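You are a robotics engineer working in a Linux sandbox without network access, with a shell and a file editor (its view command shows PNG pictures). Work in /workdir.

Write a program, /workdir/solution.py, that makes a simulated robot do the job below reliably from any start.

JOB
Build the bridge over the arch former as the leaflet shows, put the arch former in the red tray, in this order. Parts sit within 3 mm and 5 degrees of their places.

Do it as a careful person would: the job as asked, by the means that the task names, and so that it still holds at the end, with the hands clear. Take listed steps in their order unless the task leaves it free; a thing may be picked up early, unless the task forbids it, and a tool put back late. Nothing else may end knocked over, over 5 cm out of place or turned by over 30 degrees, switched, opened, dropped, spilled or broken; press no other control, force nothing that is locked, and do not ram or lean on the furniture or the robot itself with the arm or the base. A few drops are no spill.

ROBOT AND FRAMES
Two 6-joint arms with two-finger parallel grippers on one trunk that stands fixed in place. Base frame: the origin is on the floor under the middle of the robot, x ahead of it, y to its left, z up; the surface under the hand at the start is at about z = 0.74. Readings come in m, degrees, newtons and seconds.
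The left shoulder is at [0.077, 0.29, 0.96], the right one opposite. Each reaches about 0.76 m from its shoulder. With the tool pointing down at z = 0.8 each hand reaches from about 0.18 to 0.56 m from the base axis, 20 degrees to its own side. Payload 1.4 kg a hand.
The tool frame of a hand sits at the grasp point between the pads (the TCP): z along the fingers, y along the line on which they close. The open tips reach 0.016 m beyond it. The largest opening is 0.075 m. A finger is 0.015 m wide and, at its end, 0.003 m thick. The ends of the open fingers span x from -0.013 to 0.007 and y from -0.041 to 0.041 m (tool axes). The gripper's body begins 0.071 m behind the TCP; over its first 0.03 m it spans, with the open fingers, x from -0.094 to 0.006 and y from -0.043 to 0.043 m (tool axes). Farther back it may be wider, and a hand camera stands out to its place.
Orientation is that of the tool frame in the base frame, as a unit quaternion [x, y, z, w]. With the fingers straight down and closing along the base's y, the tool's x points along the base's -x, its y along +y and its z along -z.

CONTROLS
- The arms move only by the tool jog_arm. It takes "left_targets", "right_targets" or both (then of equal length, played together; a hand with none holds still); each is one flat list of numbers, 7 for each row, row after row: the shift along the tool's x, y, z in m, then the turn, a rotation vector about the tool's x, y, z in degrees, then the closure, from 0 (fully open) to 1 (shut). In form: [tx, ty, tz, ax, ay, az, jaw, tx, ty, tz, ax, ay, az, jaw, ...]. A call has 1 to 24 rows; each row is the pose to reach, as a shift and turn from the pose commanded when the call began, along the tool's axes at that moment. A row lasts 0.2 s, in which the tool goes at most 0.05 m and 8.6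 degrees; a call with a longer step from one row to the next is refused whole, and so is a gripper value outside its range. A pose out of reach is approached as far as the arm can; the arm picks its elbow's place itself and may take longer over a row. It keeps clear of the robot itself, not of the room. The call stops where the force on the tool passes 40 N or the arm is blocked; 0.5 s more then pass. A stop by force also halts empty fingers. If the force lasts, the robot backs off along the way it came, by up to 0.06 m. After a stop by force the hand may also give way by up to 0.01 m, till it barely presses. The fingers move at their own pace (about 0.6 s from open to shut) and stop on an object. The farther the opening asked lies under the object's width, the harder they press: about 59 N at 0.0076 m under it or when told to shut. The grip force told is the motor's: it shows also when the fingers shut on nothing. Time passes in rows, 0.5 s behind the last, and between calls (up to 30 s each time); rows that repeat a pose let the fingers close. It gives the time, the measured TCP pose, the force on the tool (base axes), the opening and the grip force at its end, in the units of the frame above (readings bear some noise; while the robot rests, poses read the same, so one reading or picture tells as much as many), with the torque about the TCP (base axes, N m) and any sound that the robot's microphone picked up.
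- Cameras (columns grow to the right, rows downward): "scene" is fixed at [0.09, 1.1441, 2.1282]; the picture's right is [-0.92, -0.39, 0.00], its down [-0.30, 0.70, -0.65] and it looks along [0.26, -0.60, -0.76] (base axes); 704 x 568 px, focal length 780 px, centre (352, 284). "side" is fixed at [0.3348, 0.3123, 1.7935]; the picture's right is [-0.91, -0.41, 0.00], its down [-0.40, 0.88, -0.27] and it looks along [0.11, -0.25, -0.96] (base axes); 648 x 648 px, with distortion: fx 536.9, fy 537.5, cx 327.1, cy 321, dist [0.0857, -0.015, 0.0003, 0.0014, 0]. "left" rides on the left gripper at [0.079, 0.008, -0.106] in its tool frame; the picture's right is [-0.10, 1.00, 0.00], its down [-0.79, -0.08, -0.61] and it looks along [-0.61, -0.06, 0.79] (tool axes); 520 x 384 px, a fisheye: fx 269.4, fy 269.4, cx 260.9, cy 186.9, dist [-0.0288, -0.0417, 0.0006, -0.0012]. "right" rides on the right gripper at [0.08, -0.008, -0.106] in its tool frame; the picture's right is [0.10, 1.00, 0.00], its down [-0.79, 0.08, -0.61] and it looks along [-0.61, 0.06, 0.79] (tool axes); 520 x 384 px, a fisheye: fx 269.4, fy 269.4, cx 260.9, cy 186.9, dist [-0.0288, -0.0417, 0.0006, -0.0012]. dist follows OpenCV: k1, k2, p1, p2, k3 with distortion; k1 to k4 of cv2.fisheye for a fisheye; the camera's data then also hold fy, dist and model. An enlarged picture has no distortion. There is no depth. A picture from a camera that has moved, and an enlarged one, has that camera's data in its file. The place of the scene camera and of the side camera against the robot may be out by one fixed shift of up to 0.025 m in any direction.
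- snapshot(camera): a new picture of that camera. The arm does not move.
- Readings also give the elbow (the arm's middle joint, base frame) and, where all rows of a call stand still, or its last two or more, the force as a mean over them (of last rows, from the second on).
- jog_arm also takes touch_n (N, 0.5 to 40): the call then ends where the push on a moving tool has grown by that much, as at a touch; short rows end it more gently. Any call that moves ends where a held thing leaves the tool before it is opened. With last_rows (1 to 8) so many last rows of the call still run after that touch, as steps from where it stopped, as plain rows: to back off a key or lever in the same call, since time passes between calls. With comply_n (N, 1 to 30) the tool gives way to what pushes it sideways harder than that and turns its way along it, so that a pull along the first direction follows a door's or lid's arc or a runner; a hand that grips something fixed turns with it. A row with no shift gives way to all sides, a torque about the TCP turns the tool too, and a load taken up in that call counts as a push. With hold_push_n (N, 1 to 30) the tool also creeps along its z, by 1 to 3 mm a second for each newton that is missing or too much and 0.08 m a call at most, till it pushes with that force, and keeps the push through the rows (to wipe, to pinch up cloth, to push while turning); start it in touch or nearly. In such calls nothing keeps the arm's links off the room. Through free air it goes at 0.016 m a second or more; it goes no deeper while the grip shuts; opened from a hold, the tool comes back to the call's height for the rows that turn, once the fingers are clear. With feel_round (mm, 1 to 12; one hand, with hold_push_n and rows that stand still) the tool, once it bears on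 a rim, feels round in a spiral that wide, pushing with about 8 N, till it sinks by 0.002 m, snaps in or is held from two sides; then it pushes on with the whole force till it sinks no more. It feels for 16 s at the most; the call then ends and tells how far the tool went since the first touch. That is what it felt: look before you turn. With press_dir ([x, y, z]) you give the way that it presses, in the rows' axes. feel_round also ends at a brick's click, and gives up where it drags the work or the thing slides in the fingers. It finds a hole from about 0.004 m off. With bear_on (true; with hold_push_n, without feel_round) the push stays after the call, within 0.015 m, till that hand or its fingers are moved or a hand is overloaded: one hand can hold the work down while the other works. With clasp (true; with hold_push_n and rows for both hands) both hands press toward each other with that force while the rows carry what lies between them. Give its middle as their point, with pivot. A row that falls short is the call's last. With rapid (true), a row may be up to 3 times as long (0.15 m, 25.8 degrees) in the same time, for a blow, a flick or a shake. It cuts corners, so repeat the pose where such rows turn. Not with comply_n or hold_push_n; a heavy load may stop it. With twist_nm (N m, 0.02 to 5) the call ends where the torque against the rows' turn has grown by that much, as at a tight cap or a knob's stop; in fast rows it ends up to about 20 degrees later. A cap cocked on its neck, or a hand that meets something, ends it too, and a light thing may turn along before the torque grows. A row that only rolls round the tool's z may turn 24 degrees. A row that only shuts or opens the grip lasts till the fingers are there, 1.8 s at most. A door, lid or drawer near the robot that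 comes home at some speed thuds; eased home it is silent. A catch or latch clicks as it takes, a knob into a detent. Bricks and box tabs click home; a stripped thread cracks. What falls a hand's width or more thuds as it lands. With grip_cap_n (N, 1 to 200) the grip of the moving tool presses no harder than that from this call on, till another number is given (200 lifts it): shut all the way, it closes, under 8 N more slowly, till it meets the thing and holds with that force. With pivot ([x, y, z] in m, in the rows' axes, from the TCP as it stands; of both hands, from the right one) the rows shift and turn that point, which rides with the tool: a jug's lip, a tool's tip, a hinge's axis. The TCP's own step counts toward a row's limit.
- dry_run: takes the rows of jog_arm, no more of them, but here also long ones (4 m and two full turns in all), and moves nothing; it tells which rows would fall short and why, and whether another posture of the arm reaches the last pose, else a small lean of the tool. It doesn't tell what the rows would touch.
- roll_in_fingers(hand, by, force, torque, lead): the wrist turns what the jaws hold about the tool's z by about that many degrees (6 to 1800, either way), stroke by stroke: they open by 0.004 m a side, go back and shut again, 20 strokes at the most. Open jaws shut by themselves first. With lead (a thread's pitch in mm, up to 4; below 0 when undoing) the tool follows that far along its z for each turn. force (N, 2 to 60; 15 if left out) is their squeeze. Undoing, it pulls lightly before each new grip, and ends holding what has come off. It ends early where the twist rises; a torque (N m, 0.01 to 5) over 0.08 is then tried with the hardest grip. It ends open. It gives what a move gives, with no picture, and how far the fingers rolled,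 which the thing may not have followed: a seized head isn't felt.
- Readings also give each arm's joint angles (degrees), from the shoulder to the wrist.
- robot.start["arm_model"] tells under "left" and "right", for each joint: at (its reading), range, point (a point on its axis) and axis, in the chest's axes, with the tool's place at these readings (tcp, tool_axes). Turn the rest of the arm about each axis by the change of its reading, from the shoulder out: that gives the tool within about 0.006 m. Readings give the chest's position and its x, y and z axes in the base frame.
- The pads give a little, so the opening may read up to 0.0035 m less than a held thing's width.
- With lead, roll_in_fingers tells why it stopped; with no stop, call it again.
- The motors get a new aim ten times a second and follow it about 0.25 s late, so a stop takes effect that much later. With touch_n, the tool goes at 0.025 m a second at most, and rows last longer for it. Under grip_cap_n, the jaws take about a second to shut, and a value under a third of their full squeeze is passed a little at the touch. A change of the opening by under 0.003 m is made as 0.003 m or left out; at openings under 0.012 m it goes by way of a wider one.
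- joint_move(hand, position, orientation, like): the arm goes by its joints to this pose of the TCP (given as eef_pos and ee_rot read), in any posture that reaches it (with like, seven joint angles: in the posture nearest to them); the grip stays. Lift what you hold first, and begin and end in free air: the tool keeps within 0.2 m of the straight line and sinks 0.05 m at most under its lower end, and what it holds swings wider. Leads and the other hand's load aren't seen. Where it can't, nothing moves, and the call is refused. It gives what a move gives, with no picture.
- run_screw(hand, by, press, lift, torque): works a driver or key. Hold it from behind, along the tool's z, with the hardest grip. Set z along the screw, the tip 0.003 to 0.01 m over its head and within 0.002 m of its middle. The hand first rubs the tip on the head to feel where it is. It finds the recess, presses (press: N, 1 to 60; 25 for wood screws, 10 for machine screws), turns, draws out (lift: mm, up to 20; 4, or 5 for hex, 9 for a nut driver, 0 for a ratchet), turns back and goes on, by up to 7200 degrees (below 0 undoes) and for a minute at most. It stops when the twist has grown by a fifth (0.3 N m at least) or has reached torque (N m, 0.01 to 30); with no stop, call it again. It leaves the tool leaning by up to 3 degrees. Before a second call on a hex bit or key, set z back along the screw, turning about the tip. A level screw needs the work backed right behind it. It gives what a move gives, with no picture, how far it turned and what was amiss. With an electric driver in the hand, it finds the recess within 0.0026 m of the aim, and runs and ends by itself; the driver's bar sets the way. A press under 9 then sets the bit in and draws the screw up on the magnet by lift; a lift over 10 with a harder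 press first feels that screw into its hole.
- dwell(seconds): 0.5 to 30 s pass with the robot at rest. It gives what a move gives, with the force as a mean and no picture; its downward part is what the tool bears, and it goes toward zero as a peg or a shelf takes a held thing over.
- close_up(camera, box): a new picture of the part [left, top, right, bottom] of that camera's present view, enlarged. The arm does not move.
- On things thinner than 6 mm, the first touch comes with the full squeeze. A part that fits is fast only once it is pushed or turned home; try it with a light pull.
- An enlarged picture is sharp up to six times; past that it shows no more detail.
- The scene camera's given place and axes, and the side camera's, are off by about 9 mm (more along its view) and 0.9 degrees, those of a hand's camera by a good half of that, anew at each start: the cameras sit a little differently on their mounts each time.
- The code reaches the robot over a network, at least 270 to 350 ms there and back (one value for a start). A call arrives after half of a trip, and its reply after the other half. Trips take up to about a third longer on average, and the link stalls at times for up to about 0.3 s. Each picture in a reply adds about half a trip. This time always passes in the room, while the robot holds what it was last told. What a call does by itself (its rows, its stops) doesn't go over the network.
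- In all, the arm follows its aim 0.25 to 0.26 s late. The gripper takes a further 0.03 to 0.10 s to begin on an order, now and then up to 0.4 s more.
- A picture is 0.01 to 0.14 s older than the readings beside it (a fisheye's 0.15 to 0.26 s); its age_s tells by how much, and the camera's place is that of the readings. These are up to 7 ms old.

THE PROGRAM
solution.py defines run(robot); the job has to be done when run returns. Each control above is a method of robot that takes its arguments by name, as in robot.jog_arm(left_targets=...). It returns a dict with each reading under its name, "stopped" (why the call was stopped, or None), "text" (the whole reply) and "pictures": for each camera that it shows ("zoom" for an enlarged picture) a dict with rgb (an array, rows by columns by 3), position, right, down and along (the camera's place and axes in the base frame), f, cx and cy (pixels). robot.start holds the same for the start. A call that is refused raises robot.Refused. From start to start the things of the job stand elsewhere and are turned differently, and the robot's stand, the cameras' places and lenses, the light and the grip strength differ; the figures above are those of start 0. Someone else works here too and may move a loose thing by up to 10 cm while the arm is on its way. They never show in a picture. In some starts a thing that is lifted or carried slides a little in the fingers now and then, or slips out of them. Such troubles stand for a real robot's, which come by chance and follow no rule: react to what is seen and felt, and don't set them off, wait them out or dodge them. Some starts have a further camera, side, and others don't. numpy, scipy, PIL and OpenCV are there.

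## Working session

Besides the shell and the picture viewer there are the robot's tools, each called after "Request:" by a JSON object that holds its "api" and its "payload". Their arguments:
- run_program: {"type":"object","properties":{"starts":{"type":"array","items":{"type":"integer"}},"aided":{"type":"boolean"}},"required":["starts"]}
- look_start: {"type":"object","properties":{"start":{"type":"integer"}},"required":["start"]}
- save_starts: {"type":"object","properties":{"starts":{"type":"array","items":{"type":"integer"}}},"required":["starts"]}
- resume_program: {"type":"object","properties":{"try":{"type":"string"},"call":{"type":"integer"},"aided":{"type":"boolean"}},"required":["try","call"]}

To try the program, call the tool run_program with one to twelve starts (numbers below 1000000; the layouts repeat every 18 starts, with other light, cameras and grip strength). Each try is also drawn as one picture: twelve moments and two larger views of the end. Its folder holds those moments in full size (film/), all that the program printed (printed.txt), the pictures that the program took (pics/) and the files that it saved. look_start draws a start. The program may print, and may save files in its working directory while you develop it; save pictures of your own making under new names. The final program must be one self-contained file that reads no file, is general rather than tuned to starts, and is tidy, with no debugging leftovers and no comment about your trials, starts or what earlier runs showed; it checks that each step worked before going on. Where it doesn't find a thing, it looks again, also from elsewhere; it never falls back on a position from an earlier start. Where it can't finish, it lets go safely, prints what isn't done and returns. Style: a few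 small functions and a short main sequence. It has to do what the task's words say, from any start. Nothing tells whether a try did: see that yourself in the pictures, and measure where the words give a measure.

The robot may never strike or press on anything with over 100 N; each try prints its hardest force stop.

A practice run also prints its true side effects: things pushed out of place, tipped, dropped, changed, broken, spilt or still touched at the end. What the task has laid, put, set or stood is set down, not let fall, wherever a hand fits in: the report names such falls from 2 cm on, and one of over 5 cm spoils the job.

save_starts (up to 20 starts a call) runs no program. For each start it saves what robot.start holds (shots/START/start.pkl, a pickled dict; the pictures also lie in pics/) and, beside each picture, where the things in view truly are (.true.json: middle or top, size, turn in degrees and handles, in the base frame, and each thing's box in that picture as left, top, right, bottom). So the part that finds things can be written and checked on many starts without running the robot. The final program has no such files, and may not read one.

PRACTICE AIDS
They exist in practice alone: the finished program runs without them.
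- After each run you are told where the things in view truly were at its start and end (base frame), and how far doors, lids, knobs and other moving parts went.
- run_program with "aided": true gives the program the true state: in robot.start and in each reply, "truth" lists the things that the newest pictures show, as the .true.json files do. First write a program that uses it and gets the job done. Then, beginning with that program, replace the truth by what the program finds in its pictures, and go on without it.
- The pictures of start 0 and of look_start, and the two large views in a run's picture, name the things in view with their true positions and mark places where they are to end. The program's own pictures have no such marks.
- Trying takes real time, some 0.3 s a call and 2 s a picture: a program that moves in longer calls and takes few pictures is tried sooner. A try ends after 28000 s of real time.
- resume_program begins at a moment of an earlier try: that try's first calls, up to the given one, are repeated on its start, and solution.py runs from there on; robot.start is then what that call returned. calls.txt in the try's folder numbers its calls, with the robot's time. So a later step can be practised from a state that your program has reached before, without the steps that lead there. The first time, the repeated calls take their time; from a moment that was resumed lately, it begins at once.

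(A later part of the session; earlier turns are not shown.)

```bash
cd /workdir; cat src/a_geom.py src/b_shapes.py src/c_vision.py
```

```text
import collections
import contextlib
import functools
import itertools

import cv2
import numpy as np
from scipy import ndimage
from scipy.spatial import ConvexHull
from scipy.spatial.transform import Rotation

MM = 0.001
DEG = np.pi / 180
X, Y, Z = np.eye(3)
TABLE_Z, PLATE_Z = 0.74, 0.756


class Trouble(Exception):
    """A step did not work out; the text says what was seen or felt."""


# ---------------------------------------------------------------- poses: 4 x 4 matrices, single or stacked

def pose(p=(0, 0, 0), rotation=np.eye(3)):
    T = np.zeros(np.broadcast_shapes(np.shape(p)[:-1], np.shape(rotation)[:-2]) + (4, 4))
    T[..., :3, :3], T[..., :3, 3], T[..., 3, 3] = rotation, p, 1
    return T


def shift(x=0.0, y=0.0, z=0.0):
    """A shift given in mm."""
    return pose(np.stack(np.broadcast_arrays(x, y, z), -1) * MM)


def turn(axis, degrees):
    a = np.asarray(degrees, float)[..., None, None] * DEG
    K = np.array([[0, -axis[2], axis[1]], [axis[2], 0, -axis[0]], [-axis[1], axis[0], 0]])
    return pose(rotation=np.eye(3) + np.sin(a) * K + (1 - np.cos(a)) * (K @ K))


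def inv(T):
    R = np.swapaxes(T[..., :3, :3], -1, -2)
    return pose(-(R @ T[..., :3, 3:])[..., 0], R)


def apply(T, points):
    return np.asarray(points) @ np.swapaxes(T[..., :3, :3], -1, -2) + (T[:3, 3] if T.ndim == 2 else T[:, None, :3, 3])


def moved(T, step):
    """T shifted by step[:3] (mm) and turned about its own origin by step[3:] (degrees), in the outer frame's axes."""
    step = np.asarray(step, float)
    spin = Rotation.from_rotvec(step[..., 3:] * DEG).as_matrix() if step.shape[-1] > 3 else np.eye(3)
    return pose(T[..., :3, 3] + step[..., :3] * MM, spin @ T[..., :3, :3])


def pivoted(T, point, axis, degrees):
    """T turned about a point, both given in the outer frame."""
    return pose(point) @ turn(axis, degrees) @ pose(-point) @ T


def between(A, B):
    """The step that takes A to B."""
    spin = Rotation.from_matrix(B[..., :3, :3] @ np.swapaxes(A[..., :3, :3], -1, -2))
    return np.concatenate([(B[..., :3, 3] - A[..., :3, 3]) / MM, spin.as_rotvec() / DEG], -1)


def apart(A, B):
    """Distance in mm and angle in degrees between two poses."""
    step = between(A, B)
    return np.linalg.norm(step[..., :3], axis=-1), np.linalg.norm(step[..., 3:], axis=-1)


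def unit(v):
    return v / np.maximum(np.linalg.norm(v, axis=-1, keepdims=True), 1e-12)


# ---------------------------------------------------------------- bodies made of convex solids

def box(x, y, z):
    return np.array(list(itertools.product(x, y, z)), float)


def prism(length, outline):
    """An outline in (y, z), drawn out along x."""
    return np.array([(x, y, z) for x in (-length / 2, length / 2) for y, z in outline], float)


def lathe(outline, x=0.0, y=0.0, sides=16):
    """An outline in (radius, z), turned about an upright axis."""
    angles = np.arange(sides) * 2 * np.pi / sides
    return np.array([(x + r * np.cos(a), y + r * np.sin(a), z) for r, z in outline for a in angles])


class Body:
    """Convex solids as their corners and face planes; the counts tell how many belong to each solid."""

    def __init__(self, corners, planes, corner_counts, plane_counts):
        self.corners, self.planes = corners, planes
        self.corner_counts, self.plane_counts = list(corner_counts), list(plane_counts)
        self.first_corner = np.cumsum([0] + self.corner_counts[:-1])
        self.first_plane = np.cumsum([0] + self.plane_counts[:-1])

    @staticmethod
    def of(*solids):
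        """From corner lists in mm."""
        planes = [np.unique(ConvexHull(solid * MM).equations.round(7), axis=0) for solid in solids]
        return Body(np.vstack(solids) * MM, np.vstack(planes), map(len, solids), map(len, planes))

    @staticmethod
    def joined(bodies):
        return Body(np.vstack([b.corners for b in bodies]), np.vstack([b.planes for b in bodies]),
                    sum((b.corner_counts for b in bodies), []), sum((b.plane_counts for b in bodies), []))

    def at(self, T):
        return Body(apply(T, self.corners), self.planes @ inv(T), self.corner_counts, self.plane_counts)

    def solids(self):
        return np.split(self.corners, self.first_corner[1:])

    def heights(self, points):
        return points @ self.planes[:, :3].T + self.planes[:, 3]

    def gaps(self, other):
        """Clearance in mm from each of the other's solids, along the best face normal; below zero where they overlap."""
        def beyond(a, b):
            lowest = np.minimum.reduceat(a.heights(b.corners), b.first_corner, axis=0)
            return np.maximum.reduceat(lowest, a.first_plane, axis=1)
        return np.maximum(beyond(self, other), beyond(other, self).T).min(1) / MM

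    def gap(self, other):
        return self.gaps(other).min()

    def hides(self, points, eye):
        """Which of the points cannot be seen from the eye."""
        a, b = self.heights(points) + 0.15 * MM, self.heights(eye) + 0.15 * MM
        with np.errstate(divide="ignore", invalid="ignore"):
            t = a / (a - b)
        enter = np.maximum.reduceat(np.where(a > b, t, 0), self.first_plane, axis=1).clip(0)
        leave = np.minimum.reduceat(np.where(a < b, t, 1), self.first_plane, axis=1).clip(None, 1)
        return (enter < leave).any(1)


class Shape:
    """A thing's solids as (colour, corners in mm), with their edges and with the lines that show on them."""

    def __init__(self, solids, lines=()):
        self.solids, self.lines = [(colour, corners * MM) for colour, corners in solids], lines
        self.body = Body.of(*(corners for _, corners in solids))
        self.middle = (self.solids[0][1].min(0) + self.solids[0][1].max(0)) / 2
        edges = [(a * MM, b * MM, 0 * Z, 0 * Z) for a, b in lines]
        for _, corners in self.solids:
            hull = ConvexHull(corners)
            normal = hull.equations[:, :3]
            for face, side in itertools.product(range(len(normal)), range(3)):
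                other = hull.neighbors[face, side]
                if other > face and normal[face] @ normal[other] < 0.9995:
                    edges.append((*corners[np.delete(hull.simplices[face], side)], normal[face], normal[other]))
        self.start, self.end, self.left, self.right = map(np.array, zip(*edges))
        self.smooth = (self.left * self.right).sum(1) > 0.9


# ---------------------------------------------------------------- the kit, in mm: x across the bridge, y along it, z up

def peg(x, y, z, height):
    return "tan", lathe([(3, z), (3, z + height - 3), (1.5, z + height)], x, y)


def loop(points):
    return list(zip(points, np.roll(points, 1, axis=0)))


def rectangle(x, y, z):
    return box(x, y, [z])[[0, 1, 3, 2]]


FACETS = np.linspace(-62.7, 62.7, 8) * DEG
WEDGE = prism(44, [(-11.25, 0), (11.25, 0), (15.65, 25.8), (-15.65, 25.8)])
SHAPES = {
    "plate": Shape([("green", box((-95, 45), (-150, 150), (-16, 0))), ("tan", box((21.5, 28.3), (-40, 40), (0, 5)))],
                   [line for s in (1, -1) for line in loop(rectangle((-22.45, 22.45), (66.2 * s, 132.55 * s), 0))]
                   + [box((-95, 43), [64 * s], [0]) for s in (1, -1)]),
    "former": Shape([("orange", prism(40, [(-65.7, 0), (65.7, 0), *zip(74 * np.sin(FACETS), 74 * np.cos(FACETS) - 12.6)])),
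                     ("orange", box((-85, -20), (-11, 11), (1, 25)))]),
    "abutment": Shape([("grey", prism(44, [(-32.7, 0), (32.7, 0), (32.7, 39.2), (-9.2, 39.2), (-32.7, 27.3)])),
                       peg(11, 17.85, 39.2, 8.3), peg(-11, 17.85, 39.2, 8.3)]),
    "stone": Shape([("tan", WEDGE)]),
    "keystone": Shape([("red", WEDGE)]),
    "pier": Shape([("tan", box((-22, 22), (-12.9, 12.9), (0, 55.6))), peg(0, 0, 55.6, 9)]),
    "deck": Shape([("slate", box((-25.3, 25.3), (-140, 140), (0, 8.7))), peg(0, 0, 8.7, 9.8)]
                  + [("tan", box((21 * s, 25.3 * s), (-140, 140), (8.7, 17))) for s in (1, -1)],
                  [line for s in (1, -1) for line in loop(lathe([(3.5, 8.7)], 0, 117.6 * s, 12))]),
    "lamp": Shape([("bottle", lathe([(9.1, 0), (9.1, 11.7), (2.5, 16.2)])), ("bottle", lathe([(2.5, 16.2), (2.5, 44)])),
                   ("", lathe([(7.1, 44), (7.1, 55), (1.1, 61)]))]),
    "tray": Shape([("red", box((-95, 95), (-80, 80), (0, 4)))]
                  + [("red", box((-95, 95), (76 * s, 80 * s), (0, 25))) for s in (1, -1)]
                  + [("red", box((91 * s, 95 * s), (-80, 80), (0, 25))) for s in (1, -1)]),
}
TABLE = Body.of(box((100, 1300), (-1000, 1000), (640, TABLE_Z / MM)))
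LEAFLET = Body.of(box((180, 400), (-230, 230), (-16, 300)))


# ---------------------------------------------------------------- the hand, in the tool frame

def finger_solids(side, width):
    def section(z, back, thickness):
        inner = width / 2 - 0.14 + (16 - z) * 0.034
        return box((back, 6), (side * inner, side * (inner + thickness)), [z])
    sections = [section(16, -6.8, 3.2), section(-8, -26.6, 5.5), section(-28, -43.1, 13.7),
                np.vstack([section(-48, -90, 21), section(-66, -92, 23)])]
    return [np.vstack(pair) for pair in zip(sections, sections[1:])]


FINGERS = {side: Body.of(*finger_solids(side, 0)) for side in (1, -1)}
PALM = Body.of(box((-94, 8), (-50, 50), (-87, -56)), box((-94, -14), (-30, 30), (-102, -87)),
               box((-74, -14), (-30, 30), (-198, -102)))
CAMERA = Body.of(box((-14, 80), (-14, 14), (-124, -106)),
                 apply(turn(Y, -37.6), box((-15, 15), (-24, 24), (-15, 15))) + [86.5, 0, -115.5])
WRIST = Body.of(box((-35, 97), (-35, 35), (-32, 110)))


def fingers(widths):
    return [FINGERS[side].at(shift(y=side * width / 2)) for side in (1, -1) for width in np.ravel(widths)]


def finger_outline(width):
    """The lines that bound the fingers in the hand camera's picture."""
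    lines = []
    for side in (1, -1):
        tip, middle = finger_solids(side, width)[:2]
        path = [middle[7], tip[7], tip[3], tip[2], tip[0], middle[4]]
        lines += zip(path, path[1:])
    return Shape([("", box((-94, -74), (-15, 15), (-102, -87)))], lines)


# ---------------------------------------------------------------- pictures

class View:
    """A pinhole picture, taken from the camera pose T."""

    def __init__(self, picture, T):
        self.image = picture["rgb"].astype(np.float32)
        self.f, self.centre, self.T = picture["f"], np.array([picture["cx"], picture["cy"]]), T
        self.size = np.array(self.image.shape[1::-1])

    def project(self, points):
        """Pixels and depths."""
        c = apply(inv(self.T), points)
        depth = np.maximum(c[..., 2:], MM)
        return c[..., :2] / depth * self.f + self.centre, depth[..., 0]


def edge_points(shape, T, view, blockers, spacing=5):
    """Points along the visible edges of a shape: their pixels, the pixels' normals, and how a step of T moves them."""
    eye = view.T[:3, 3]
    sight = apply(inv(T), eye) - shape.start
    left, right = (sight * shape.left).sum(1) >= 0, (sight * shape.right).sum(1) >= 0
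    edges = np.flatnonzero(np.where(shape.smooth, left ^ right, left | right))
    span = shape.end - shape.start
    reach = np.maximum(np.linalg.norm(sight - span / 2, axis=1), 0.08)
    count = np.maximum(np.linalg.norm(span, axis=1) / reach * view.f / spacing, 1).astype(int)[edges]
    edge = np.repeat(edges, count)
    local = shape.start[edge] + span[edge] * np.concatenate([(np.arange(n) + 0.5) / n for n in count])[:, None]
    points = apply(T, local)
    pixels, depth = view.project(points)
    keep = np.flatnonzero((pixels > 4).all(1) & (pixels < view.size - 5).all(1) & (depth > 0.03))
    keep = keep[~Body.joined([shape.body.at(T), *blockers]).hides(points[keep], eye)]
    edge, points, pixels, depth = edge[keep], points[keep], pixels[keep], depth[keep]

    across = unit(np.cross(span[edge] @ T[:3, :3].T, points - eye))
    flat = across @ view.T[:3, :2]
    gain = view.f / depth / np.maximum(np.linalg.norm(flat, axis=1), 0.1)
    slopes = np.hstack([across * MM, np.cross(points - T[:3, 3], across) * DEG]) * gain[:, None]
    return pixels, unit(flat), slopes


def edge_strengths(view, pixels, normals, reach):
    """How clearly an edge shows at each whole-pixel offset along the normals."""
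    offsets = np.arange(-reach - 2, reach + 3)
    tangents = normals[:, ::-1] * [1, -1]
    grid = (pixels[:, None, None] + normals[:, None, None] * offsets[:, None, None]
            + tangents[:, None, None] * np.linspace(-3, 3, 5)[:, None]).astype(np.float32)
    profile = cv2.remap(view.image, grid.reshape(len(pixels), -1, 2), None, cv2.INTER_LINEAR, borderMode=cv2.BORDER_REPLICATE)
    profile = profile.reshape(len(pixels), len(offsets), 5, 3).mean(2)
    return np.linalg.norm(ndimage.gaussian_filter1d(profile, 1.1, axis=1, order=1), axis=2)[:, 2:-2]


def crests(strength):
    """Weights from 0 to 1 at the maxima of the edge strengths, and the maxima's exact offsets."""
    a, b, c = strength[:, :-2], strength[:, 1:-1], strength[:, 2:]
    offsets = np.arange(b.shape[1]) - b.shape[1] // 2 + np.clip(0.5 * (a - c) / np.minimum(a - 2 * b + c, -1e-6), -1, 1)
    return ((b >= a) & (b > c)) * b * b / (b * b + 9), offsets


class Fit:
    """Where a shape's edges lie best on those of a picture, starting from a guess that is good to `spread` (mm, degrees)."""

    ALIKE = 8                    # about so many neighbouring points err alike, and so count as one

    def __init__(self, shape, guess, view, spread, blockers=()):
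        self.shape, self.guess, self.view, self.blockers = shape, guess, view, blockers
        self.spread = np.resize(np.repeat(spread, 3) if len(spread) == 2 else spread, 6).astype(float)
        self.T, self.score, self.information, self.count = guess, 0.0, np.zeros((6, 6)), 0
        for reach, trials in ((None, 40), (8, 8), (4, 1), (4, 1)):
            if not self.improve(reach, trials):
                break

    def improve(self, reach, trials):
        pixels, normals, slopes = edge_points(self.shape, self.T, self.view, self.blockers)
        self.count = len(pixels)
        if self.count < 15:
            self.score = 0.0
            return False
        play = np.sqrt(((slopes * self.spread) ** 2).sum(1)).mean()
        reach = reach or int(np.clip(2.5 * play, 6, 60))
        weights, offsets = crests(edge_strengths(self.view, pixels, normals, reach))
        best = np.argsort(-weights, axis=1)[:, :max(2, reach // 4)]
        weights, offsets = np.take_along_axis(weights, best, 1), np.take_along_axis(offsets, best, 1)
        prior, drift = np.diag(self.spread ** -2), between(self.guess, self.T)

        def support(steps, blur):
            misses = offsets - (steps @ slopes.T)[..., None]
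            near = weights / (1 + (misses / blur) ** 2) ** 2
            return near, 0.5 * near.max(-1).sum(-1) - 0.5 * (((steps + drift) / self.spread) ** 2).sum(-1)

        steps = np.random.default_rng(0).normal(size=(10 * trials, 6)) * self.spread * min(1, 0.4 * reach / play)
        steps[0] = 0
        if trials > 1:
            steps = steps[np.r_[0, np.argsort(-support(steps, reach / 4)[1])[:trials // 3]]]
        steps = steps[:trials]
        for blur in np.geomspace(reach / 3, 1.2, 7):
            near = support(steps, blur)[0]
            share = near.max(-1) / blur ** 2 / (self.ALIKE if trials == 1 else 1)
            goal = (near ** 2 * offsets).sum(-1) / np.maximum((near ** 2).sum(-1), 1e-12)
            information = np.einsum("tn,ni,nj->tij", share, slopes, slopes, optimize=True)
            steps = np.linalg.solve(information + prior, ((share * goal) @ slopes - prior @ drift)[..., None])[..., 0]
        near, merit = support(steps, 1.5)
        winner = merit.argmax()
        self.T, self.information = moved(self.T, steps[winner]), information[winner]
        self.score = float(near[winner].max(-1).mean())
        return True


def best_fit(shape, guess, view, spread, blockers=(), widenings=(1, 2.5, 5)):
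    """Tries ever wider spreads; a wider one has to fit clearly better."""
    fits = [Fit(shape, guess, view, np.multiply(spread, factor), blockers) for factor in widenings]
    return fits[np.argmax([fit.score - rank * (0.03 + 4 / (fit.count + 1)) for rank, fit in enumerate(fits)])]
```

```bash
cd /workdir; cat src/d_arm.py src/f_plan.py src/g_cell.py
```

```text
# ---------------------------------------------------------------- the arms

LIMITS = np.array([[-100, 64], [-88, 118], [31, 175], [-88, 88], [2, 178], [-118, 118]])
UPPER_ARM, FOREARM, FOREARM_BEND = 264, np.hypot(245, 60), np.degrees(np.arctan2(60, 245))
DOWN = turn(Y, 180)              # fingers down, camera towards the robot
HAND = DOWN @ shift(44, 0, 166.3)
AHEAD = np.array([0.0, 30, 97, 53, 90, 0])
OPEN = 75.0


def frames(side, q):
    """The six joints' frames and the tool's, for joint angles in degrees."""
    q = np.moveaxis(q, -1, 0)
    links = [shift(60, 300 * side, 960) @ turn(Z, -side * q[0]), shift(20) @ turn(Y, q[1]),
             shift(z=UPPER_ARM) @ turn(Y, q[2] - 90), shift(245, 0, 60) @ turn(Y, q[3] - 90),
             shift(z=-74) @ turn(X, side * (q[4] - 90)), turn(Z, side * q[5]), HAND]
    return list(itertools.accumulate(links, np.matmul))


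def joint_angles(side, T):
    """The joint angles for tool poses, and how many mm these stay short of full stretch."""
    T = T @ inv(HAND)
    x, y, z = np.moveaxis(T[..., :3, 3] / MM - [60, 300 * side, 960], -1, 0)
    heading = np.arctan2(y, x) / DEG
    M = turn(Z, -heading) @ T
    pitch, roll, spin = np.arctan2(M[..., 0, 2], M[..., 2, 2]), np.arcsin(-M[..., 1, 2].clip(-1, 1)), np.arctan2(M[..., 1, 0], M[..., 1, 1])
    out, up = np.hypot(x, y) - 20 + 74 * np.sin(pitch), z + 74 * np.cos(pitch)
    stretch = np.hypot(out, up)
    bend = np.arccos(((stretch ** 2 - UPPER_ARM ** 2 - FOREARM ** 2) / (2 * UPPER_ARM * FOREARM)).clip(-1, 1))
    shoulder = (np.arctan2(out, up) - np.arctan2(FOREARM * np.sin(bend), UPPER_ARM + FOREARM * np.cos(bend))) / DEG
    elbow = bend / DEG + FOREARM_BEND
    q = np.stack([-side * heading, shoulder, elbow, pitch / DEG + 180 - shoulder - elbow,
                  side * roll / DEG + 90, side * spin / DEG], -1)
    return q, UPPER_ARM + FOREARM - stretch


def levers(side, q):
    """The joints' places and axes, and the tool's place."""
    F = np.stack(frames(side, q), -3)
    axes = F[..., :6, :3, :3] @ np.array([-side * Z, Y, Y, Y, side * X, side * Z])[..., None]
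    return F[..., :6, :3, 3], axes[..., 0], F[..., 6:, :3, 3]


def weight_torques(side, q):
    """Roughly what the arm's own weight puts on each joint, in N m."""
    at, axes, tool = levers(side, q)
    centres = np.concatenate([(at[..., 1:3, :] + at[..., 2:4, :]) / 2, at[..., 4:5, :], 0.6 * at[..., 4:5, :] + 0.4 * tool], -2)
    weights = np.array([12, 10, 8, 7]) * (np.arange(6)[:, None] <= [1, 2, 3, 5])
    return (np.cross(Z, weights @ centres - weights.sum(1)[:, None] * at) * axes).sum(-1)


def joint_step(side, q, step):
    """The change of the joint angles that, to first order, shifts the tool by a step in mm."""
    at, axes, tool = levers(side, q)
    J = np.concatenate([np.cross(axes, tool - at), axes], -1)
    return np.linalg.solve(J @ np.swapaxes(J, -1, -2) + 1e-4 * np.eye(6), J[..., :3] @ step[..., None] * MM)[..., 0] / DEG


def picture_pose(picture):
    u, _, v = np.linalg.svd(np.array([picture["right"], picture["down"], picture["along"]]).T)
    return pose(picture["position"], u @ v)


class Arm:
    """One arm. It learns how far its tool and camera truly lie from the readings, and is steered in true poses."""

    # The errors: shift of the base (mm), joint offsets (degrees), joint sag (degrees per N m), step of the camera on its mount.
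    BASE, OFFSET, SAG, MOUNT = slice(0, 3), slice(3, 9), slice(9, 15), slice(15, 21)
    USUAL = np.r_[[0] * 9, 0, 0.05, 0.1, 0.5, 0.5, 0, [0] * 6]
    DOUBT = np.array([40, 40, 2, 1.5, 1.5, 1.5, 4, 4, 4, 0.01, 0.1, 0.15, 0.3, 0.4, 0.1, 6, 6, 6, 0.7, 0.7, 0.7])
    DRIFT = np.r_[[0.3] * 3, [0.03] * 6, [0] * 12]

    def __init__(self, robot, name):
        self.robot, self.name, self.side = robot, name, 1 if name == "left" else -1
        self.errors, self.covariance = self.USUAL.copy(), np.diag(self.DOUBT ** 2)
        self.lens = robot.start["pictures"][name]
        self.part, self.held = None, None            # what it holds, and that part's pose in the tool frame
        self.failed = []                             # tool poses at which a grasp went wrong
        self.take(robot.dwell(seconds=0.5))
        self.aim, self.opening = self.read, OPEN
        self.given_mount = inv(self.read) @ picture_pose(robot.snapshot(camera=name)["pictures"][name])

    def take(self, reply):
        self.read = pose(reply[self.name + "_eef_pos"], Rotation.from_quat(reply[self.name + "_ee_rot"]).as_matrix())
        self.width = reply[self.name + "_grip_width"] / MM
        if self.part:
            self.part.T = self.tool @ self.held

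    def bent(self, q, errors):
        return q + errors[..., self.OFFSET] + errors[..., self.SAG] * weight_torques(self.side, q)

    def trim(self, errors):
        """The shift in mm by which the joints make up for their offsets, so that the fingertips read true straight ahead."""
        return between(frames(self.side, self.bent(AHEAD, errors))[-1], frames(self.side, AHEAD)[-1])[..., :3]

    def true_pose(self, read, errors):
        q = joint_angles(self.side, read)[0]
        true = self.bent(q, errors)
        true += joint_step(self.side, true, self.trim(errors))
        return moved(read @ inv(frames(self.side, q)[-1]) @ frames(self.side, true)[-1], errors[..., self.BASE])

    @property
    def tool(self):
        return self.true_pose(self.read, self.errors)

    @property
    def mount(self):
        return moved(self.given_mount, self.errors[self.MOUNT])

    def stretch(self, T):
        """For true poses: the joint readings but for the sag, the true joint angles, and the mm left to the end of reach.

        Near full stretch the elbow cannot make up the trim, and the force reading runs wild.
        """
        true, true_short = joint_angles(self.side, moved(T, -self.errors[self.BASE]))
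        q, short = joint_angles(self.side, moved(T, -self.errors[self.BASE] - self.trim(self.errors)))
        outward = short - true_short
        least = np.maximum(6, abs(outward) / 2 + 1)
        spare = true_short - (2 * least - outward) ** 2 / (4 * least)
        true_short = true_short - np.minimum(spare, 0)
        short = (true_short + outward + np.sqrt(np.maximum(true_short * (true_short + 2 * outward), 0))) / 2
        elbow = FOREARM_BEND + 2 * np.arccos(1 - short / (UPPER_ARM + FOREARM)) / DEG
        q[..., 1:4] += (elbow - q[..., 2])[..., None] * [-0.49, 1, -0.51]
        return q - self.errors[self.OFFSET], true, spare

    def room(self, T):
        """How many degrees or mm the true poses T leave to the joints' limits and to the end of reach."""
        *q, spare = self.stretch(T)
        inside = np.minimum(np.array(q) - LIMITS[:, 0] + [0, 0, 99, 0, 0, 0], LIMITS[:, 1] - np.array(q))
        return np.minimum(spare, inside.min((0, -1)) - 1)

    def effort(self, T, least=2):
        """How awkward it is to work at the true poses T; endless where they leave less than the least room."""
        room = np.minimum(self.room(T), self.room(shift(z=20) @ T) + 1)
        cost = 0.3 * np.clip(9 - room, 0, None) + 2 * (1 + T[:, 2, 2]) + 3 * np.clip(-T[:, 2, 0], 0, None) ** 2
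        cost += 0.5 * np.clip(5 - self.trunk_room(T), 0, None)
        for failed in self.failed:
            cost += 8 * (abs(T - failed) < [0.3, 0.3, 0.3, 20 * MM]).all((1, 2))
        return np.where(room > least, cost, np.inf)

    def joints(self, T):
        """The joint readings that put the tool truly at T, or as near as they can."""
        aim = T
        for _ in range(3):
            q = self.stretch(aim)[0]
            q = np.clip(q - self.errors[self.SAG] * weight_torques(self.side, q), *LIMITS.T)
            aim = moved(aim, between(self.true_pose(frames(self.side, q)[-1], self.errors), T)[..., :3].clip(-4, 4))
        return q

    def learn(self, predict, fit):
        """Kalman update of the errors from a fit; predict tells for given errors where its shape should have shown."""
        noise = np.linalg.inv(fit.information + np.eye(6) * 1e-4) + np.diag([0.2, 0.2, 0.2, 0.05, 0.05, 0.05]) ** 2
        errors, self.covariance = self.errors, self.covariance + np.diag(self.DRIFT ** 2)
        for _ in range(3):
            steps = between(fit.T, predict(errors + np.vstack([np.zeros(21), np.eye(21) * 0.01])))
            H = (steps[1:] - steps[0]).T / 0.01
            play = H[:, self.OFFSET] * 0.1
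            gain = self.covariance @ H.T @ np.linalg.inv(H @ self.covariance @ H.T + noise + play @ play.T)
            errors = self.errors + gain @ (H @ (errors - self.errors) - steps[0])
        self.errors, self.covariance = errors, self.covariance - gain @ H @ self.covariance

    def learn_landmark(self, T, fit):
        read = self.read
        self.learn(lambda e: fit.view.T @ inv(self.true_pose(read, e) @ moved(self.given_mount, e[:, self.MOUNT])) @ T, fit)

    def learn_mount(self, fit):
        self.learn(lambda e: fit.view.T @ inv(moved(self.given_mount, e[:, self.MOUNT])), fit)

    def body(self, T, width, load=()):
        """The hand at the pose T, with what it carries (bodies in the tool frame)."""
        pitch = frames(self.side, joint_angles(self.side, T)[0])[3] @ shift(z=-74)
        return Body.joined([Body.joined([*fingers(width), PALM, CAMERA, *load]).at(T), WRIST.at(pitch)])

    def trunk_room(self, T):
        """How many mm the hand's camera and its body stay beyond the zone round the trunk that the robot keeps free."""
        ahead = apply(T, np.array([[120, 0, -140], [-20, 0, -60]]) * MM)[..., 0] / MM - self.errors[0] - self.trim(self.errors)[0]
        return (ahead - [135, 240]).min(-1)

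    def blockers(self):
        return [body.at(self.tool) for body in fingers(self.width) + [PALM]]

    def look(self, points, border=12):
        """An enlarged picture of the points."""
        lens = self.lens
        K = np.array([[lens["f"], 0, lens["cx"]], [0, lens["fy"], lens["cy"]], [0, 0, 1]])
        seen = apply(inv(self.tool @ self.mount), points)
        seen[:, 2] = np.maximum(seen[:, 2], MM)
        pixels = cv2.fisheye.projectPoints(seen[None], np.zeros(3), np.zeros(3), K, np.array(lens["dist"]))[0][0]
        frame = np.array([lens["cx"], lens["cy"]]) + np.array([[-180], [180]])
        low, high = np.clip([pixels.min(0) - border, pixels.max(0) + border], *frame)
        half = max((high - low).max() / 2, 45)
        middle = np.clip((low + high) / 2, frame[0] + half, frame[1] - half)
        part = np.r_[middle - half, middle + half].round().astype(int).tolist()
        for _ in range(4):       # a picture lags behind its readings, so it only counts once the arm is at rest
            picture = self.robot.close_up(camera=self.name, box=part)["pictures"]["zoom"]
            before, self.read = self.read, picture_pose(picture) @ inv(self.given_mount)
            if max(apart(before, self.read) * np.array([1, 3])) < 0.8:
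                break
            trace("restless", between(before, self.read))
        return View(picture, self.tool @ self.mount)

    def play(self, poses, openings, touching=False, **options):
        """Sends poses (as read) and openings (mm) as rows.

        Rows count from the commanded pose, which the robot does not tell: `aim` tracks it, and in free air the readings correct it.
        """
        openings = np.broadcast_to(openings, len(poses))
        for first in range(0, len(poses), 24):
            part = slice(first, first + 24)
            steps = between(np.eye(4), inv(self.aim) @ poses[part]) * [MM, MM, MM, 1, 1, 1]
            rows = np.column_stack([steps, np.clip(1 - openings[part] / OPEN, 0, 1)])
            reply = self.robot.jog_arm(**{self.name + "_targets": rows.ravel().tolist()}, **options)
            self.take(reply)
            self.aim, self.opening = poses[part][-1], openings[part][-1]
            if reply["stopped"] or "out of reach" in reply["text"]:
                self.aim = self.read
                if "left the tool" in reply["text"]:
                    self.part = None
                raise Trouble(f"the {self.name} arm did not get there: {reply['stopped'] or 'out of reach'}")
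        lag = between(self.aim, self.read)
        if not touching:
            if max(abs(lag * [1, 1, 1, 3, 3, 3])) > 2:
                trace("LAG", lag, len(poses), joint_angles(self.side, self.aim)[0].round())
            self.aim = moved(self.aim, lag / 2)

    def follow(self, waypoints, pace=44.0, **options):
        """Goes by the joints through the waypoints (joint angles), at most `pace` mm a row, and eases in and out."""
        path = [joint_angles(self.side, self.aim)[0], *waypoints]
        fine = np.vstack([path[0]] + [np.linspace(a, b, 41)[1:] for a, b in zip(path, path[1:])])
        T = frames(self.side, fine)[-1]
        distance, angle = apart(T[:-1], T[1:])
        rows = np.max([distance / pace, angle / min(7.5, pace / 2), abs(np.diff(fine, axis=0)).max(1) / min(8, pace)], 0)
        way = np.r_[0, np.cumsum(rows + 1e-6)]
        speed = np.minimum(np.arange(1, way[-1] + 4.5), np.arange(1, way[-1] + 4.5)[::-1] * 0.75 - 0.75).clip(0, 3)
        marks = np.cumsum(np.r_[speed, 0, 0]) / speed.sum() * way[-1]
        q = np.column_stack([np.interp(marks, way, joint) for joint in fine.T])
        self.play(frames(self.side, q)[-1], self.opening, **options)

    def move(self, T, pace=10.0, **options):
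        """Goes straight to the true pose T."""
        here = self.true_pose(self.aim, self.errors)
        self.follow(self.joints(moved(here, np.outer(np.arange(1, 7) / 6, between(here, T)))), pace, **options)

    def settle(self, T, axes=(1, 1, 1)):
        """Goes to T and makes up, along the given axes, for what the joints' friction leaves it short."""
        lag = np.zeros(3)
        for _ in range(3):
            self.aim = moved(self.aim, 0.6 * lag.clip(-2.5, 2.5))
            self.move(T, pace=2.5, touching=True)
            lag = between(self.aim, self.read)[:3] * axes
            trace("  settle", lag)
            if np.linalg.norm(lag * [1, 1, 0.4]) < 0.7:
                break

    def grip(self, opening, rows=1, **options):
        self.play(np.repeat(self.aim[None], rows, 0), np.linspace(self.opening, opening, rows + 1)[1:], **options)


# ---------------------------------------------------------------- ways to hold, lay down and fit the parts

class Part:
    def __init__(self, kind, T):
        self.kind, self.shape, self.T = kind, SHAPES[kind], T
        self.site, self.touch_ups = None, 0          # its place on the plate once it is built in; how often it was set right

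    @property
    def body(self):
        return self.shape.body.at(self.T)

    @property
    def middle(self):
        return apply(self.T, self.shape.middle)


# Pairs of faces to grip: the closing axis, the width, the points for the fingertips, and a cost.
GRIPS = {
    "former": [(Y, 22, [(-42, 0, 11), (-60, 0, 11), (-72, 0, 11)], 1), (X, 40, [(0, 0, 40), (0, 28, 30), (0, -28, 30)], 0)],
    "abutment": [(X, 44, [(0, 3, 19), (0, 12, 24)], 0), (Y, 65.4, [(0, 0, 15)], 5), (Z, 39.2, [(0, 0, 19.6)], 3)],
    "stone": [(X, 44, [(0, 0, 11), (0, 0, 15)], 0), (Z, 26, [(0, 0, 13), (8, 0, 13)], 2), (Y, 31, [(0, 0, 18), (0, 0, 22)], 4)],
    "pier": [(X, 44, [(0, 0, 32), (0, 0, 42)], 0.5), (Y, 25.8, [(0, 0, 30), (0, 0, 42)], 0)],
    "deck": [(X, 50, [(0, y, z) for y in (-90, -60, -30, 30, 60, 90) for z in (4, 7)], 0)],
    "lamp": [(X, 14, [(0, 0, 45)], 0), (X, 18, [(0, 0, 5)], 3)],
}
# The ways a part can lie, as the direction in its own frame that points down.
RESTS = {
    "former": [-Z, X],
    "abutment": [-Z, X, -X, Y, -Y, (0, -0.45, 0.89), (0, -0.29, 0.96)],
    "stone": [-Z, Z, (0, 0.986, -0.168), X],
    "pier": [-Z, X, Y],
    "deck": [-Z],
    "lamp": [-Z, (1, 0, 0.035)],
    "tray": [-Z],
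    "plate": [-Z],
}
GRIPS["keystone"], RESTS["keystone"] = GRIPS["stone"], RESTS["stone"]
SPARE = 16.0                     # how much wider than a part the fingers open round it


def symmetries(kind):
    return turn(Z, np.arange(0, 360, {"former": 360, "abutment": 360, "lamp": 22.5}.get(kind, 180)))


def resting(kind, down):
    """The pose of a part that lies with this direction down, its middle over the origin."""
    T = pose(rotation=Rotation.align_vectors([-Z], [down])[0].as_matrix())
    x, y, _ = apply(T, SHAPES[kind].middle)
    return pose((-x, -y, -apply(T, SHAPES[kind].body.corners)[:, 2].min())) @ T


@functools.cache
def grasps(kind):
    """Tool poses in a part's frame, with their widths and costs."""
    found = []
    for axis, width, points, cost in GRIPS[kind]:
        onto = turn(Z, 90) if axis is X else turn(X, 90) if axis is Z else np.eye(4)
        for (rank, point), lean, flip in itertools.product(enumerate(points), range(0, 360, 6), (0, 180)):
            G = shift(*point) @ onto @ turn(Y, lean) @ turn(Z, flip) @ DOWN @ shift(2, 0, -16)
            hand = Body.joined(fingers(width + 6) + [PALM, CAMERA]).at(G)
            if hand.gap(SHAPES[kind].body) > 0.9:
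                off_middle = np.linalg.norm(np.cross(axis, shift(*point)[:3, 3] - SHAPES[kind].middle)) / MM
                found.append((G, width, cost + off_middle / 30))
    return tuple(map(np.array, zip(*found)))


def upward(T):
    """The direction in which the open fingers of a hand at T slide off a part."""
    return unit(Z - T[2, 1] * T[:3, 1])


def tipped(T, degrees):
    """A part of the bridge, tipped towards the robot about its near edge."""
    return pivoted(T, T[:3, 3] - 22 * MM * X, Y, -degrees)


def twisted(part, degrees):
    """The pose that a part takes when fingers that close askew square it up: on the bridge it tips, elsewhere it turns."""
    if part.T[2, 3] > PLATE_Z + 20 * MM:
        return tipped(part.T, abs(degrees))
    return pivoted(part.T, part.middle, Z, degrees)


class Move:
    """A part taken up with one grasp (its index among `grasps`) and put down at `goal`."""

    def __init__(self, arm, part, twist, symmetry, index):
        self.arm, self.part, self.twist, self.symmetry = arm, part, twist, symmetry
        self.grasp, self.width = grasps(part.kind)[0][index], grasps(part.kind)[1][index]
        self.opening = OPEN if twist else min(OPEN, self.width + SPARE)
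        self.goal, self.last, self.in_the_way, self.hands = None, False, [], []

    @property
    def tool(self):
        return twisted(self.part, self.twist) @ self.symmetry @ self.grasp


class Planner:
    """Finds the cheapest way from some parts to some goals, over regrasps on the table where no single grasp does it."""

    HAND_CORNERS = np.vstack([b.corners for b in fingers(50) + [PALM, CAMERA]])
    REGRASP, CLEARING = 10.0, 25.0

    def __init__(self, arms, fixed, loose):
        self.arms, self.loose = arms, loose
        bodies = [fixed] + [part.body for part in loose]
        self.obstacles = Body.joined(bodies)
        self.first_solid = np.cumsum([0] + [len(b.corner_counts) for b in bodies[:-1]])

    def reach_costs(self, kind, poses):
        """For each pose of the part, the cost of each arm's grasps as far as reach and the table's top decide it."""
        G, _, base = grasps(kind)
        up = np.einsum("ni,gij->ngj", poses[:, 2], G)
        lowest = functools.reduce(np.minimum, (up[..., :3] @ corner for corner in self.HAND_CORNERS)) + up[..., 3]
        n, g = np.nonzero((lowest > TABLE_Z + MM) & (up[..., 2] < 0.1) & (abs(up[..., 1]) < 0.4))
        T = poses[n] @ G[g]
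        costs = np.full((len(poses), len(self.arms), len(G)), np.inf)
        for a, arm in enumerate(self.arms):
            costs[n, a, g] = base[g] + arm.effort(T)
        return costs.reshape(len(poses), -1)

    def crowding(self, hand, part):
        """The cost of the hand being where it is, and the loose parts that would have to go first."""
        gaps = np.minimum.reduceat(hand.gaps(self.obstacles), self.first_solid)
        others = [(gap, other) for gap, other in zip(gaps[1:], self.loose) if other is not part]
        in_the_way = [other for gap, other in others if gap < 3]
        tightest = min([gaps[0] + 3] + [gap for gap, _ in others if gap >= 3])
        return np.inf if gaps[0] < 1 else 0.6 * max(0, 9 - tightest) + self.CLEARING * len(in_the_way), in_the_way

    def first_move(self, parts, goals, goal_costs, stages, twists=(0,)):
        kind = parts[0].kind
        G, widths, _ = grasps(kind)
        starts = list(itertools.product(parts, twists, symmetries(kind)))
        poses = np.concatenate([[twisted(part, twist) @ S for part, twist, S in starts], goals, stages])
        costs = self.reach_costs(kind, poses)
        at_start, at_goal, at_stage = np.split(costs, np.cumsum([len(starts), len(goals)]))
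        at_start += np.array([[abs(twist)] for _, twist, _ in starts])
        at_goal += goal_costs[:, None]
        checked = {}
        while way := self.cheapest(at_start, at_goal, at_stage):
            (start, k), (goal, _) = way[:2]
            move = Move(self.arms[k // len(G)], *starts[start], k % len(G))
            if all(key in checked for key in way):
                move.goal, move.last = poses[goal], len(way) == 2
                move.hands = [checked[key][0] for key in way]
                move.in_the_way = [other for key in way for other in checked[key][1]]
                return move
            for node, k in set(way) - set(checked):
                arm, g = self.arms[k // len(G)], k % len(G)
                opening = move.opening if node == start else min(OPEN, widths[g] + SPARE)
                hand = arm.body(poses[node] @ G[g], [widths[g], opening])
                extra, in_the_way = self.crowding(hand, move.part)
                if node == start and move.twist and arm.body(move.tool, OPEN).gap(move.part.body) < 2:
                    extra = np.inf
                costs[node, k] += extra
                checked[node, k] = hand, in_the_way

    def cheapest(self, at_start, at_goal, at_stage):
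        """The (pose, grasp) pairs at which the part is taken up and put down on the cheapest way."""
        holding, lying = [at_goal.min(0)], []
        for _ in range(3 if len(at_stage) else 0):
            if (at_start + holding[-1]).min() < self.REGRASP * len(holding):
                break
            lying.append(self.REGRASP + (at_stage + holding[-1]).min(1))
            holding.append((at_stage + lying[-1][:, None]).min(0))
        totals = np.array([at_start + h for h in holding])
        if not np.isfinite(totals.min()):
            return None
        regrasps, start, k = np.unravel_index(totals.argmin(), totals.shape)
        way = [(start, k)]
        for level in reversed(range(regrasps)):
            stage = (at_stage[:, k] + lying[level]).argmin()
            node = len(at_start) + len(at_goal) + stage
            way.append((node, k))
            k = (at_stage[stage] + holding[level]).argmin()
            way.append((node, k))
        return way + [(len(at_start) + at_goal[:, k].argmin(), k)]


# ---------------------------------------------------------------- the table and what is known to stand on it

CELL = 4.0                       # mm, the grain of maps of the table


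def footprint(body, origin, size):
    """A map, with rows along y, of where the body's lower solids stand."""
    cells = np.zeros(size, np.uint8)
    for solid in body.solids():
        if solid[:, 2].min() < TABLE_Z + 70 * MM:
            cv2.fillConvexPoly(cells, cv2.convexHull(((solid[:, :2] / MM - origin) / CELL).round().astype(np.int32)), 1)
    return cells


class Cell:
    def __init__(self, robot):
        self.robot, self.arms = robot, [Arm(robot, name) for name in ("left", "right")]
        self.plate, self.parts = None, []

    def of_kind(self, kind):
        return [part for part in self.parts if part.kind == kind]

    def built(self):
        return [part for part in self.parts if part.site is not None]

    def loose(self):
        return [part for part in self.parts if part.site is None and part.kind != "tray"]

    def place(self, site):
        return self.plate.T @ site.T

    def bodies(self, without=None):
        return [part.body for part in [self.plate] + self.parts if part and part is not without]

    def fixed(self, without=None):
        """The table, the plate, the leaflet behind it, the tray and the bridge as far as it stands."""
        parts = [part for part in [self.plate] + self.built() + self.of_kind("tray") if part is not without]
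        return Body.joined([TABLE, LEAFLET.at(self.plate.T)] + [part.body for part in parts])

    def bridge(self, without=()):
        """The plate with what is built on it, as one shape."""
        return Shape([(colour, apply(inv(self.plate.T) @ part.T, corners) / MM) for part in [self.plate] + self.built()
                      if part not in without for colour, corners in part.shape.solids], self.plate.shape.lines)

    def stages(self, part, downs, avoid=()):
        """Roomy poses for laying the part on the table: some well-spread ones for each yaw and each direction that is to point down."""
        x0, y0, _ = self.plate.T[:3, 3] / MM
        x, y = np.meshgrid(np.arange(max(x0 - 280, 220), 620, CELL), np.arange(y0 - 460, y0 + 460, CELL))
        taken = footprint(Body.joined(self.bodies(without=part) + list(avoid)), (x[0, 0], y[0, 0]), x.shape)
        room = cv2.distanceTransform(1 - taken, cv2.DIST_L2, 3) * CELL
        stages = []
        for down, yaw in itertools.product(downs, range(0, 360, 15)):
            T = turn(Z, yaw) @ resting(part.kind, down)
            least = cv2.erode(room, footprint(part.shape.body.at(T), (-38 * CELL, -38 * CELL), (77, 77)), borderValue=0)
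            merit = np.where(least > 14, np.minimum(least, 50) - abs(y - y0) / 25 - abs(x - 400) / 25, -np.inf)
            for _ in range(10):
                if np.isfinite(merit.max()):
                    best = np.unravel_index(merit.argmax(), merit.shape)
                    stages.append(shift(x[best], y[best], TABLE_Z / MM) @ T)
                    merit[np.hypot(x - x[best], y - y[best]) < 70] = -np.inf
        return np.reshape(stages, (-1, 4, 4))

    def easiest(self, arms, tools, costs, opening, part, least=2, bulk=0):
        """The arm and the index of the tool pose that cost least, among those that leave the hand clear of all but the part.

        The hand behind the fingers needs `bulk` mm more. Gives None where there is no such pose.
        """
        obstacles = Body.joined([self.fixed(without=part)] + [other.body for other in self.loose() if other is not part])
        costs = np.array([costs + arm.effort(tools, least) for arm in arms])
        for a, i in zip(*np.unravel_index(np.argsort(costs, None)[:np.isfinite(costs).sum()], costs.shape)):
            gaps = obstacles.gaps(arms[a].body(tools[i], opening))
            if min(gaps.min(), gaps[6 * np.size(opening):].min() - bulk) > least / 2:
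                return arms[a], i
        return None
```

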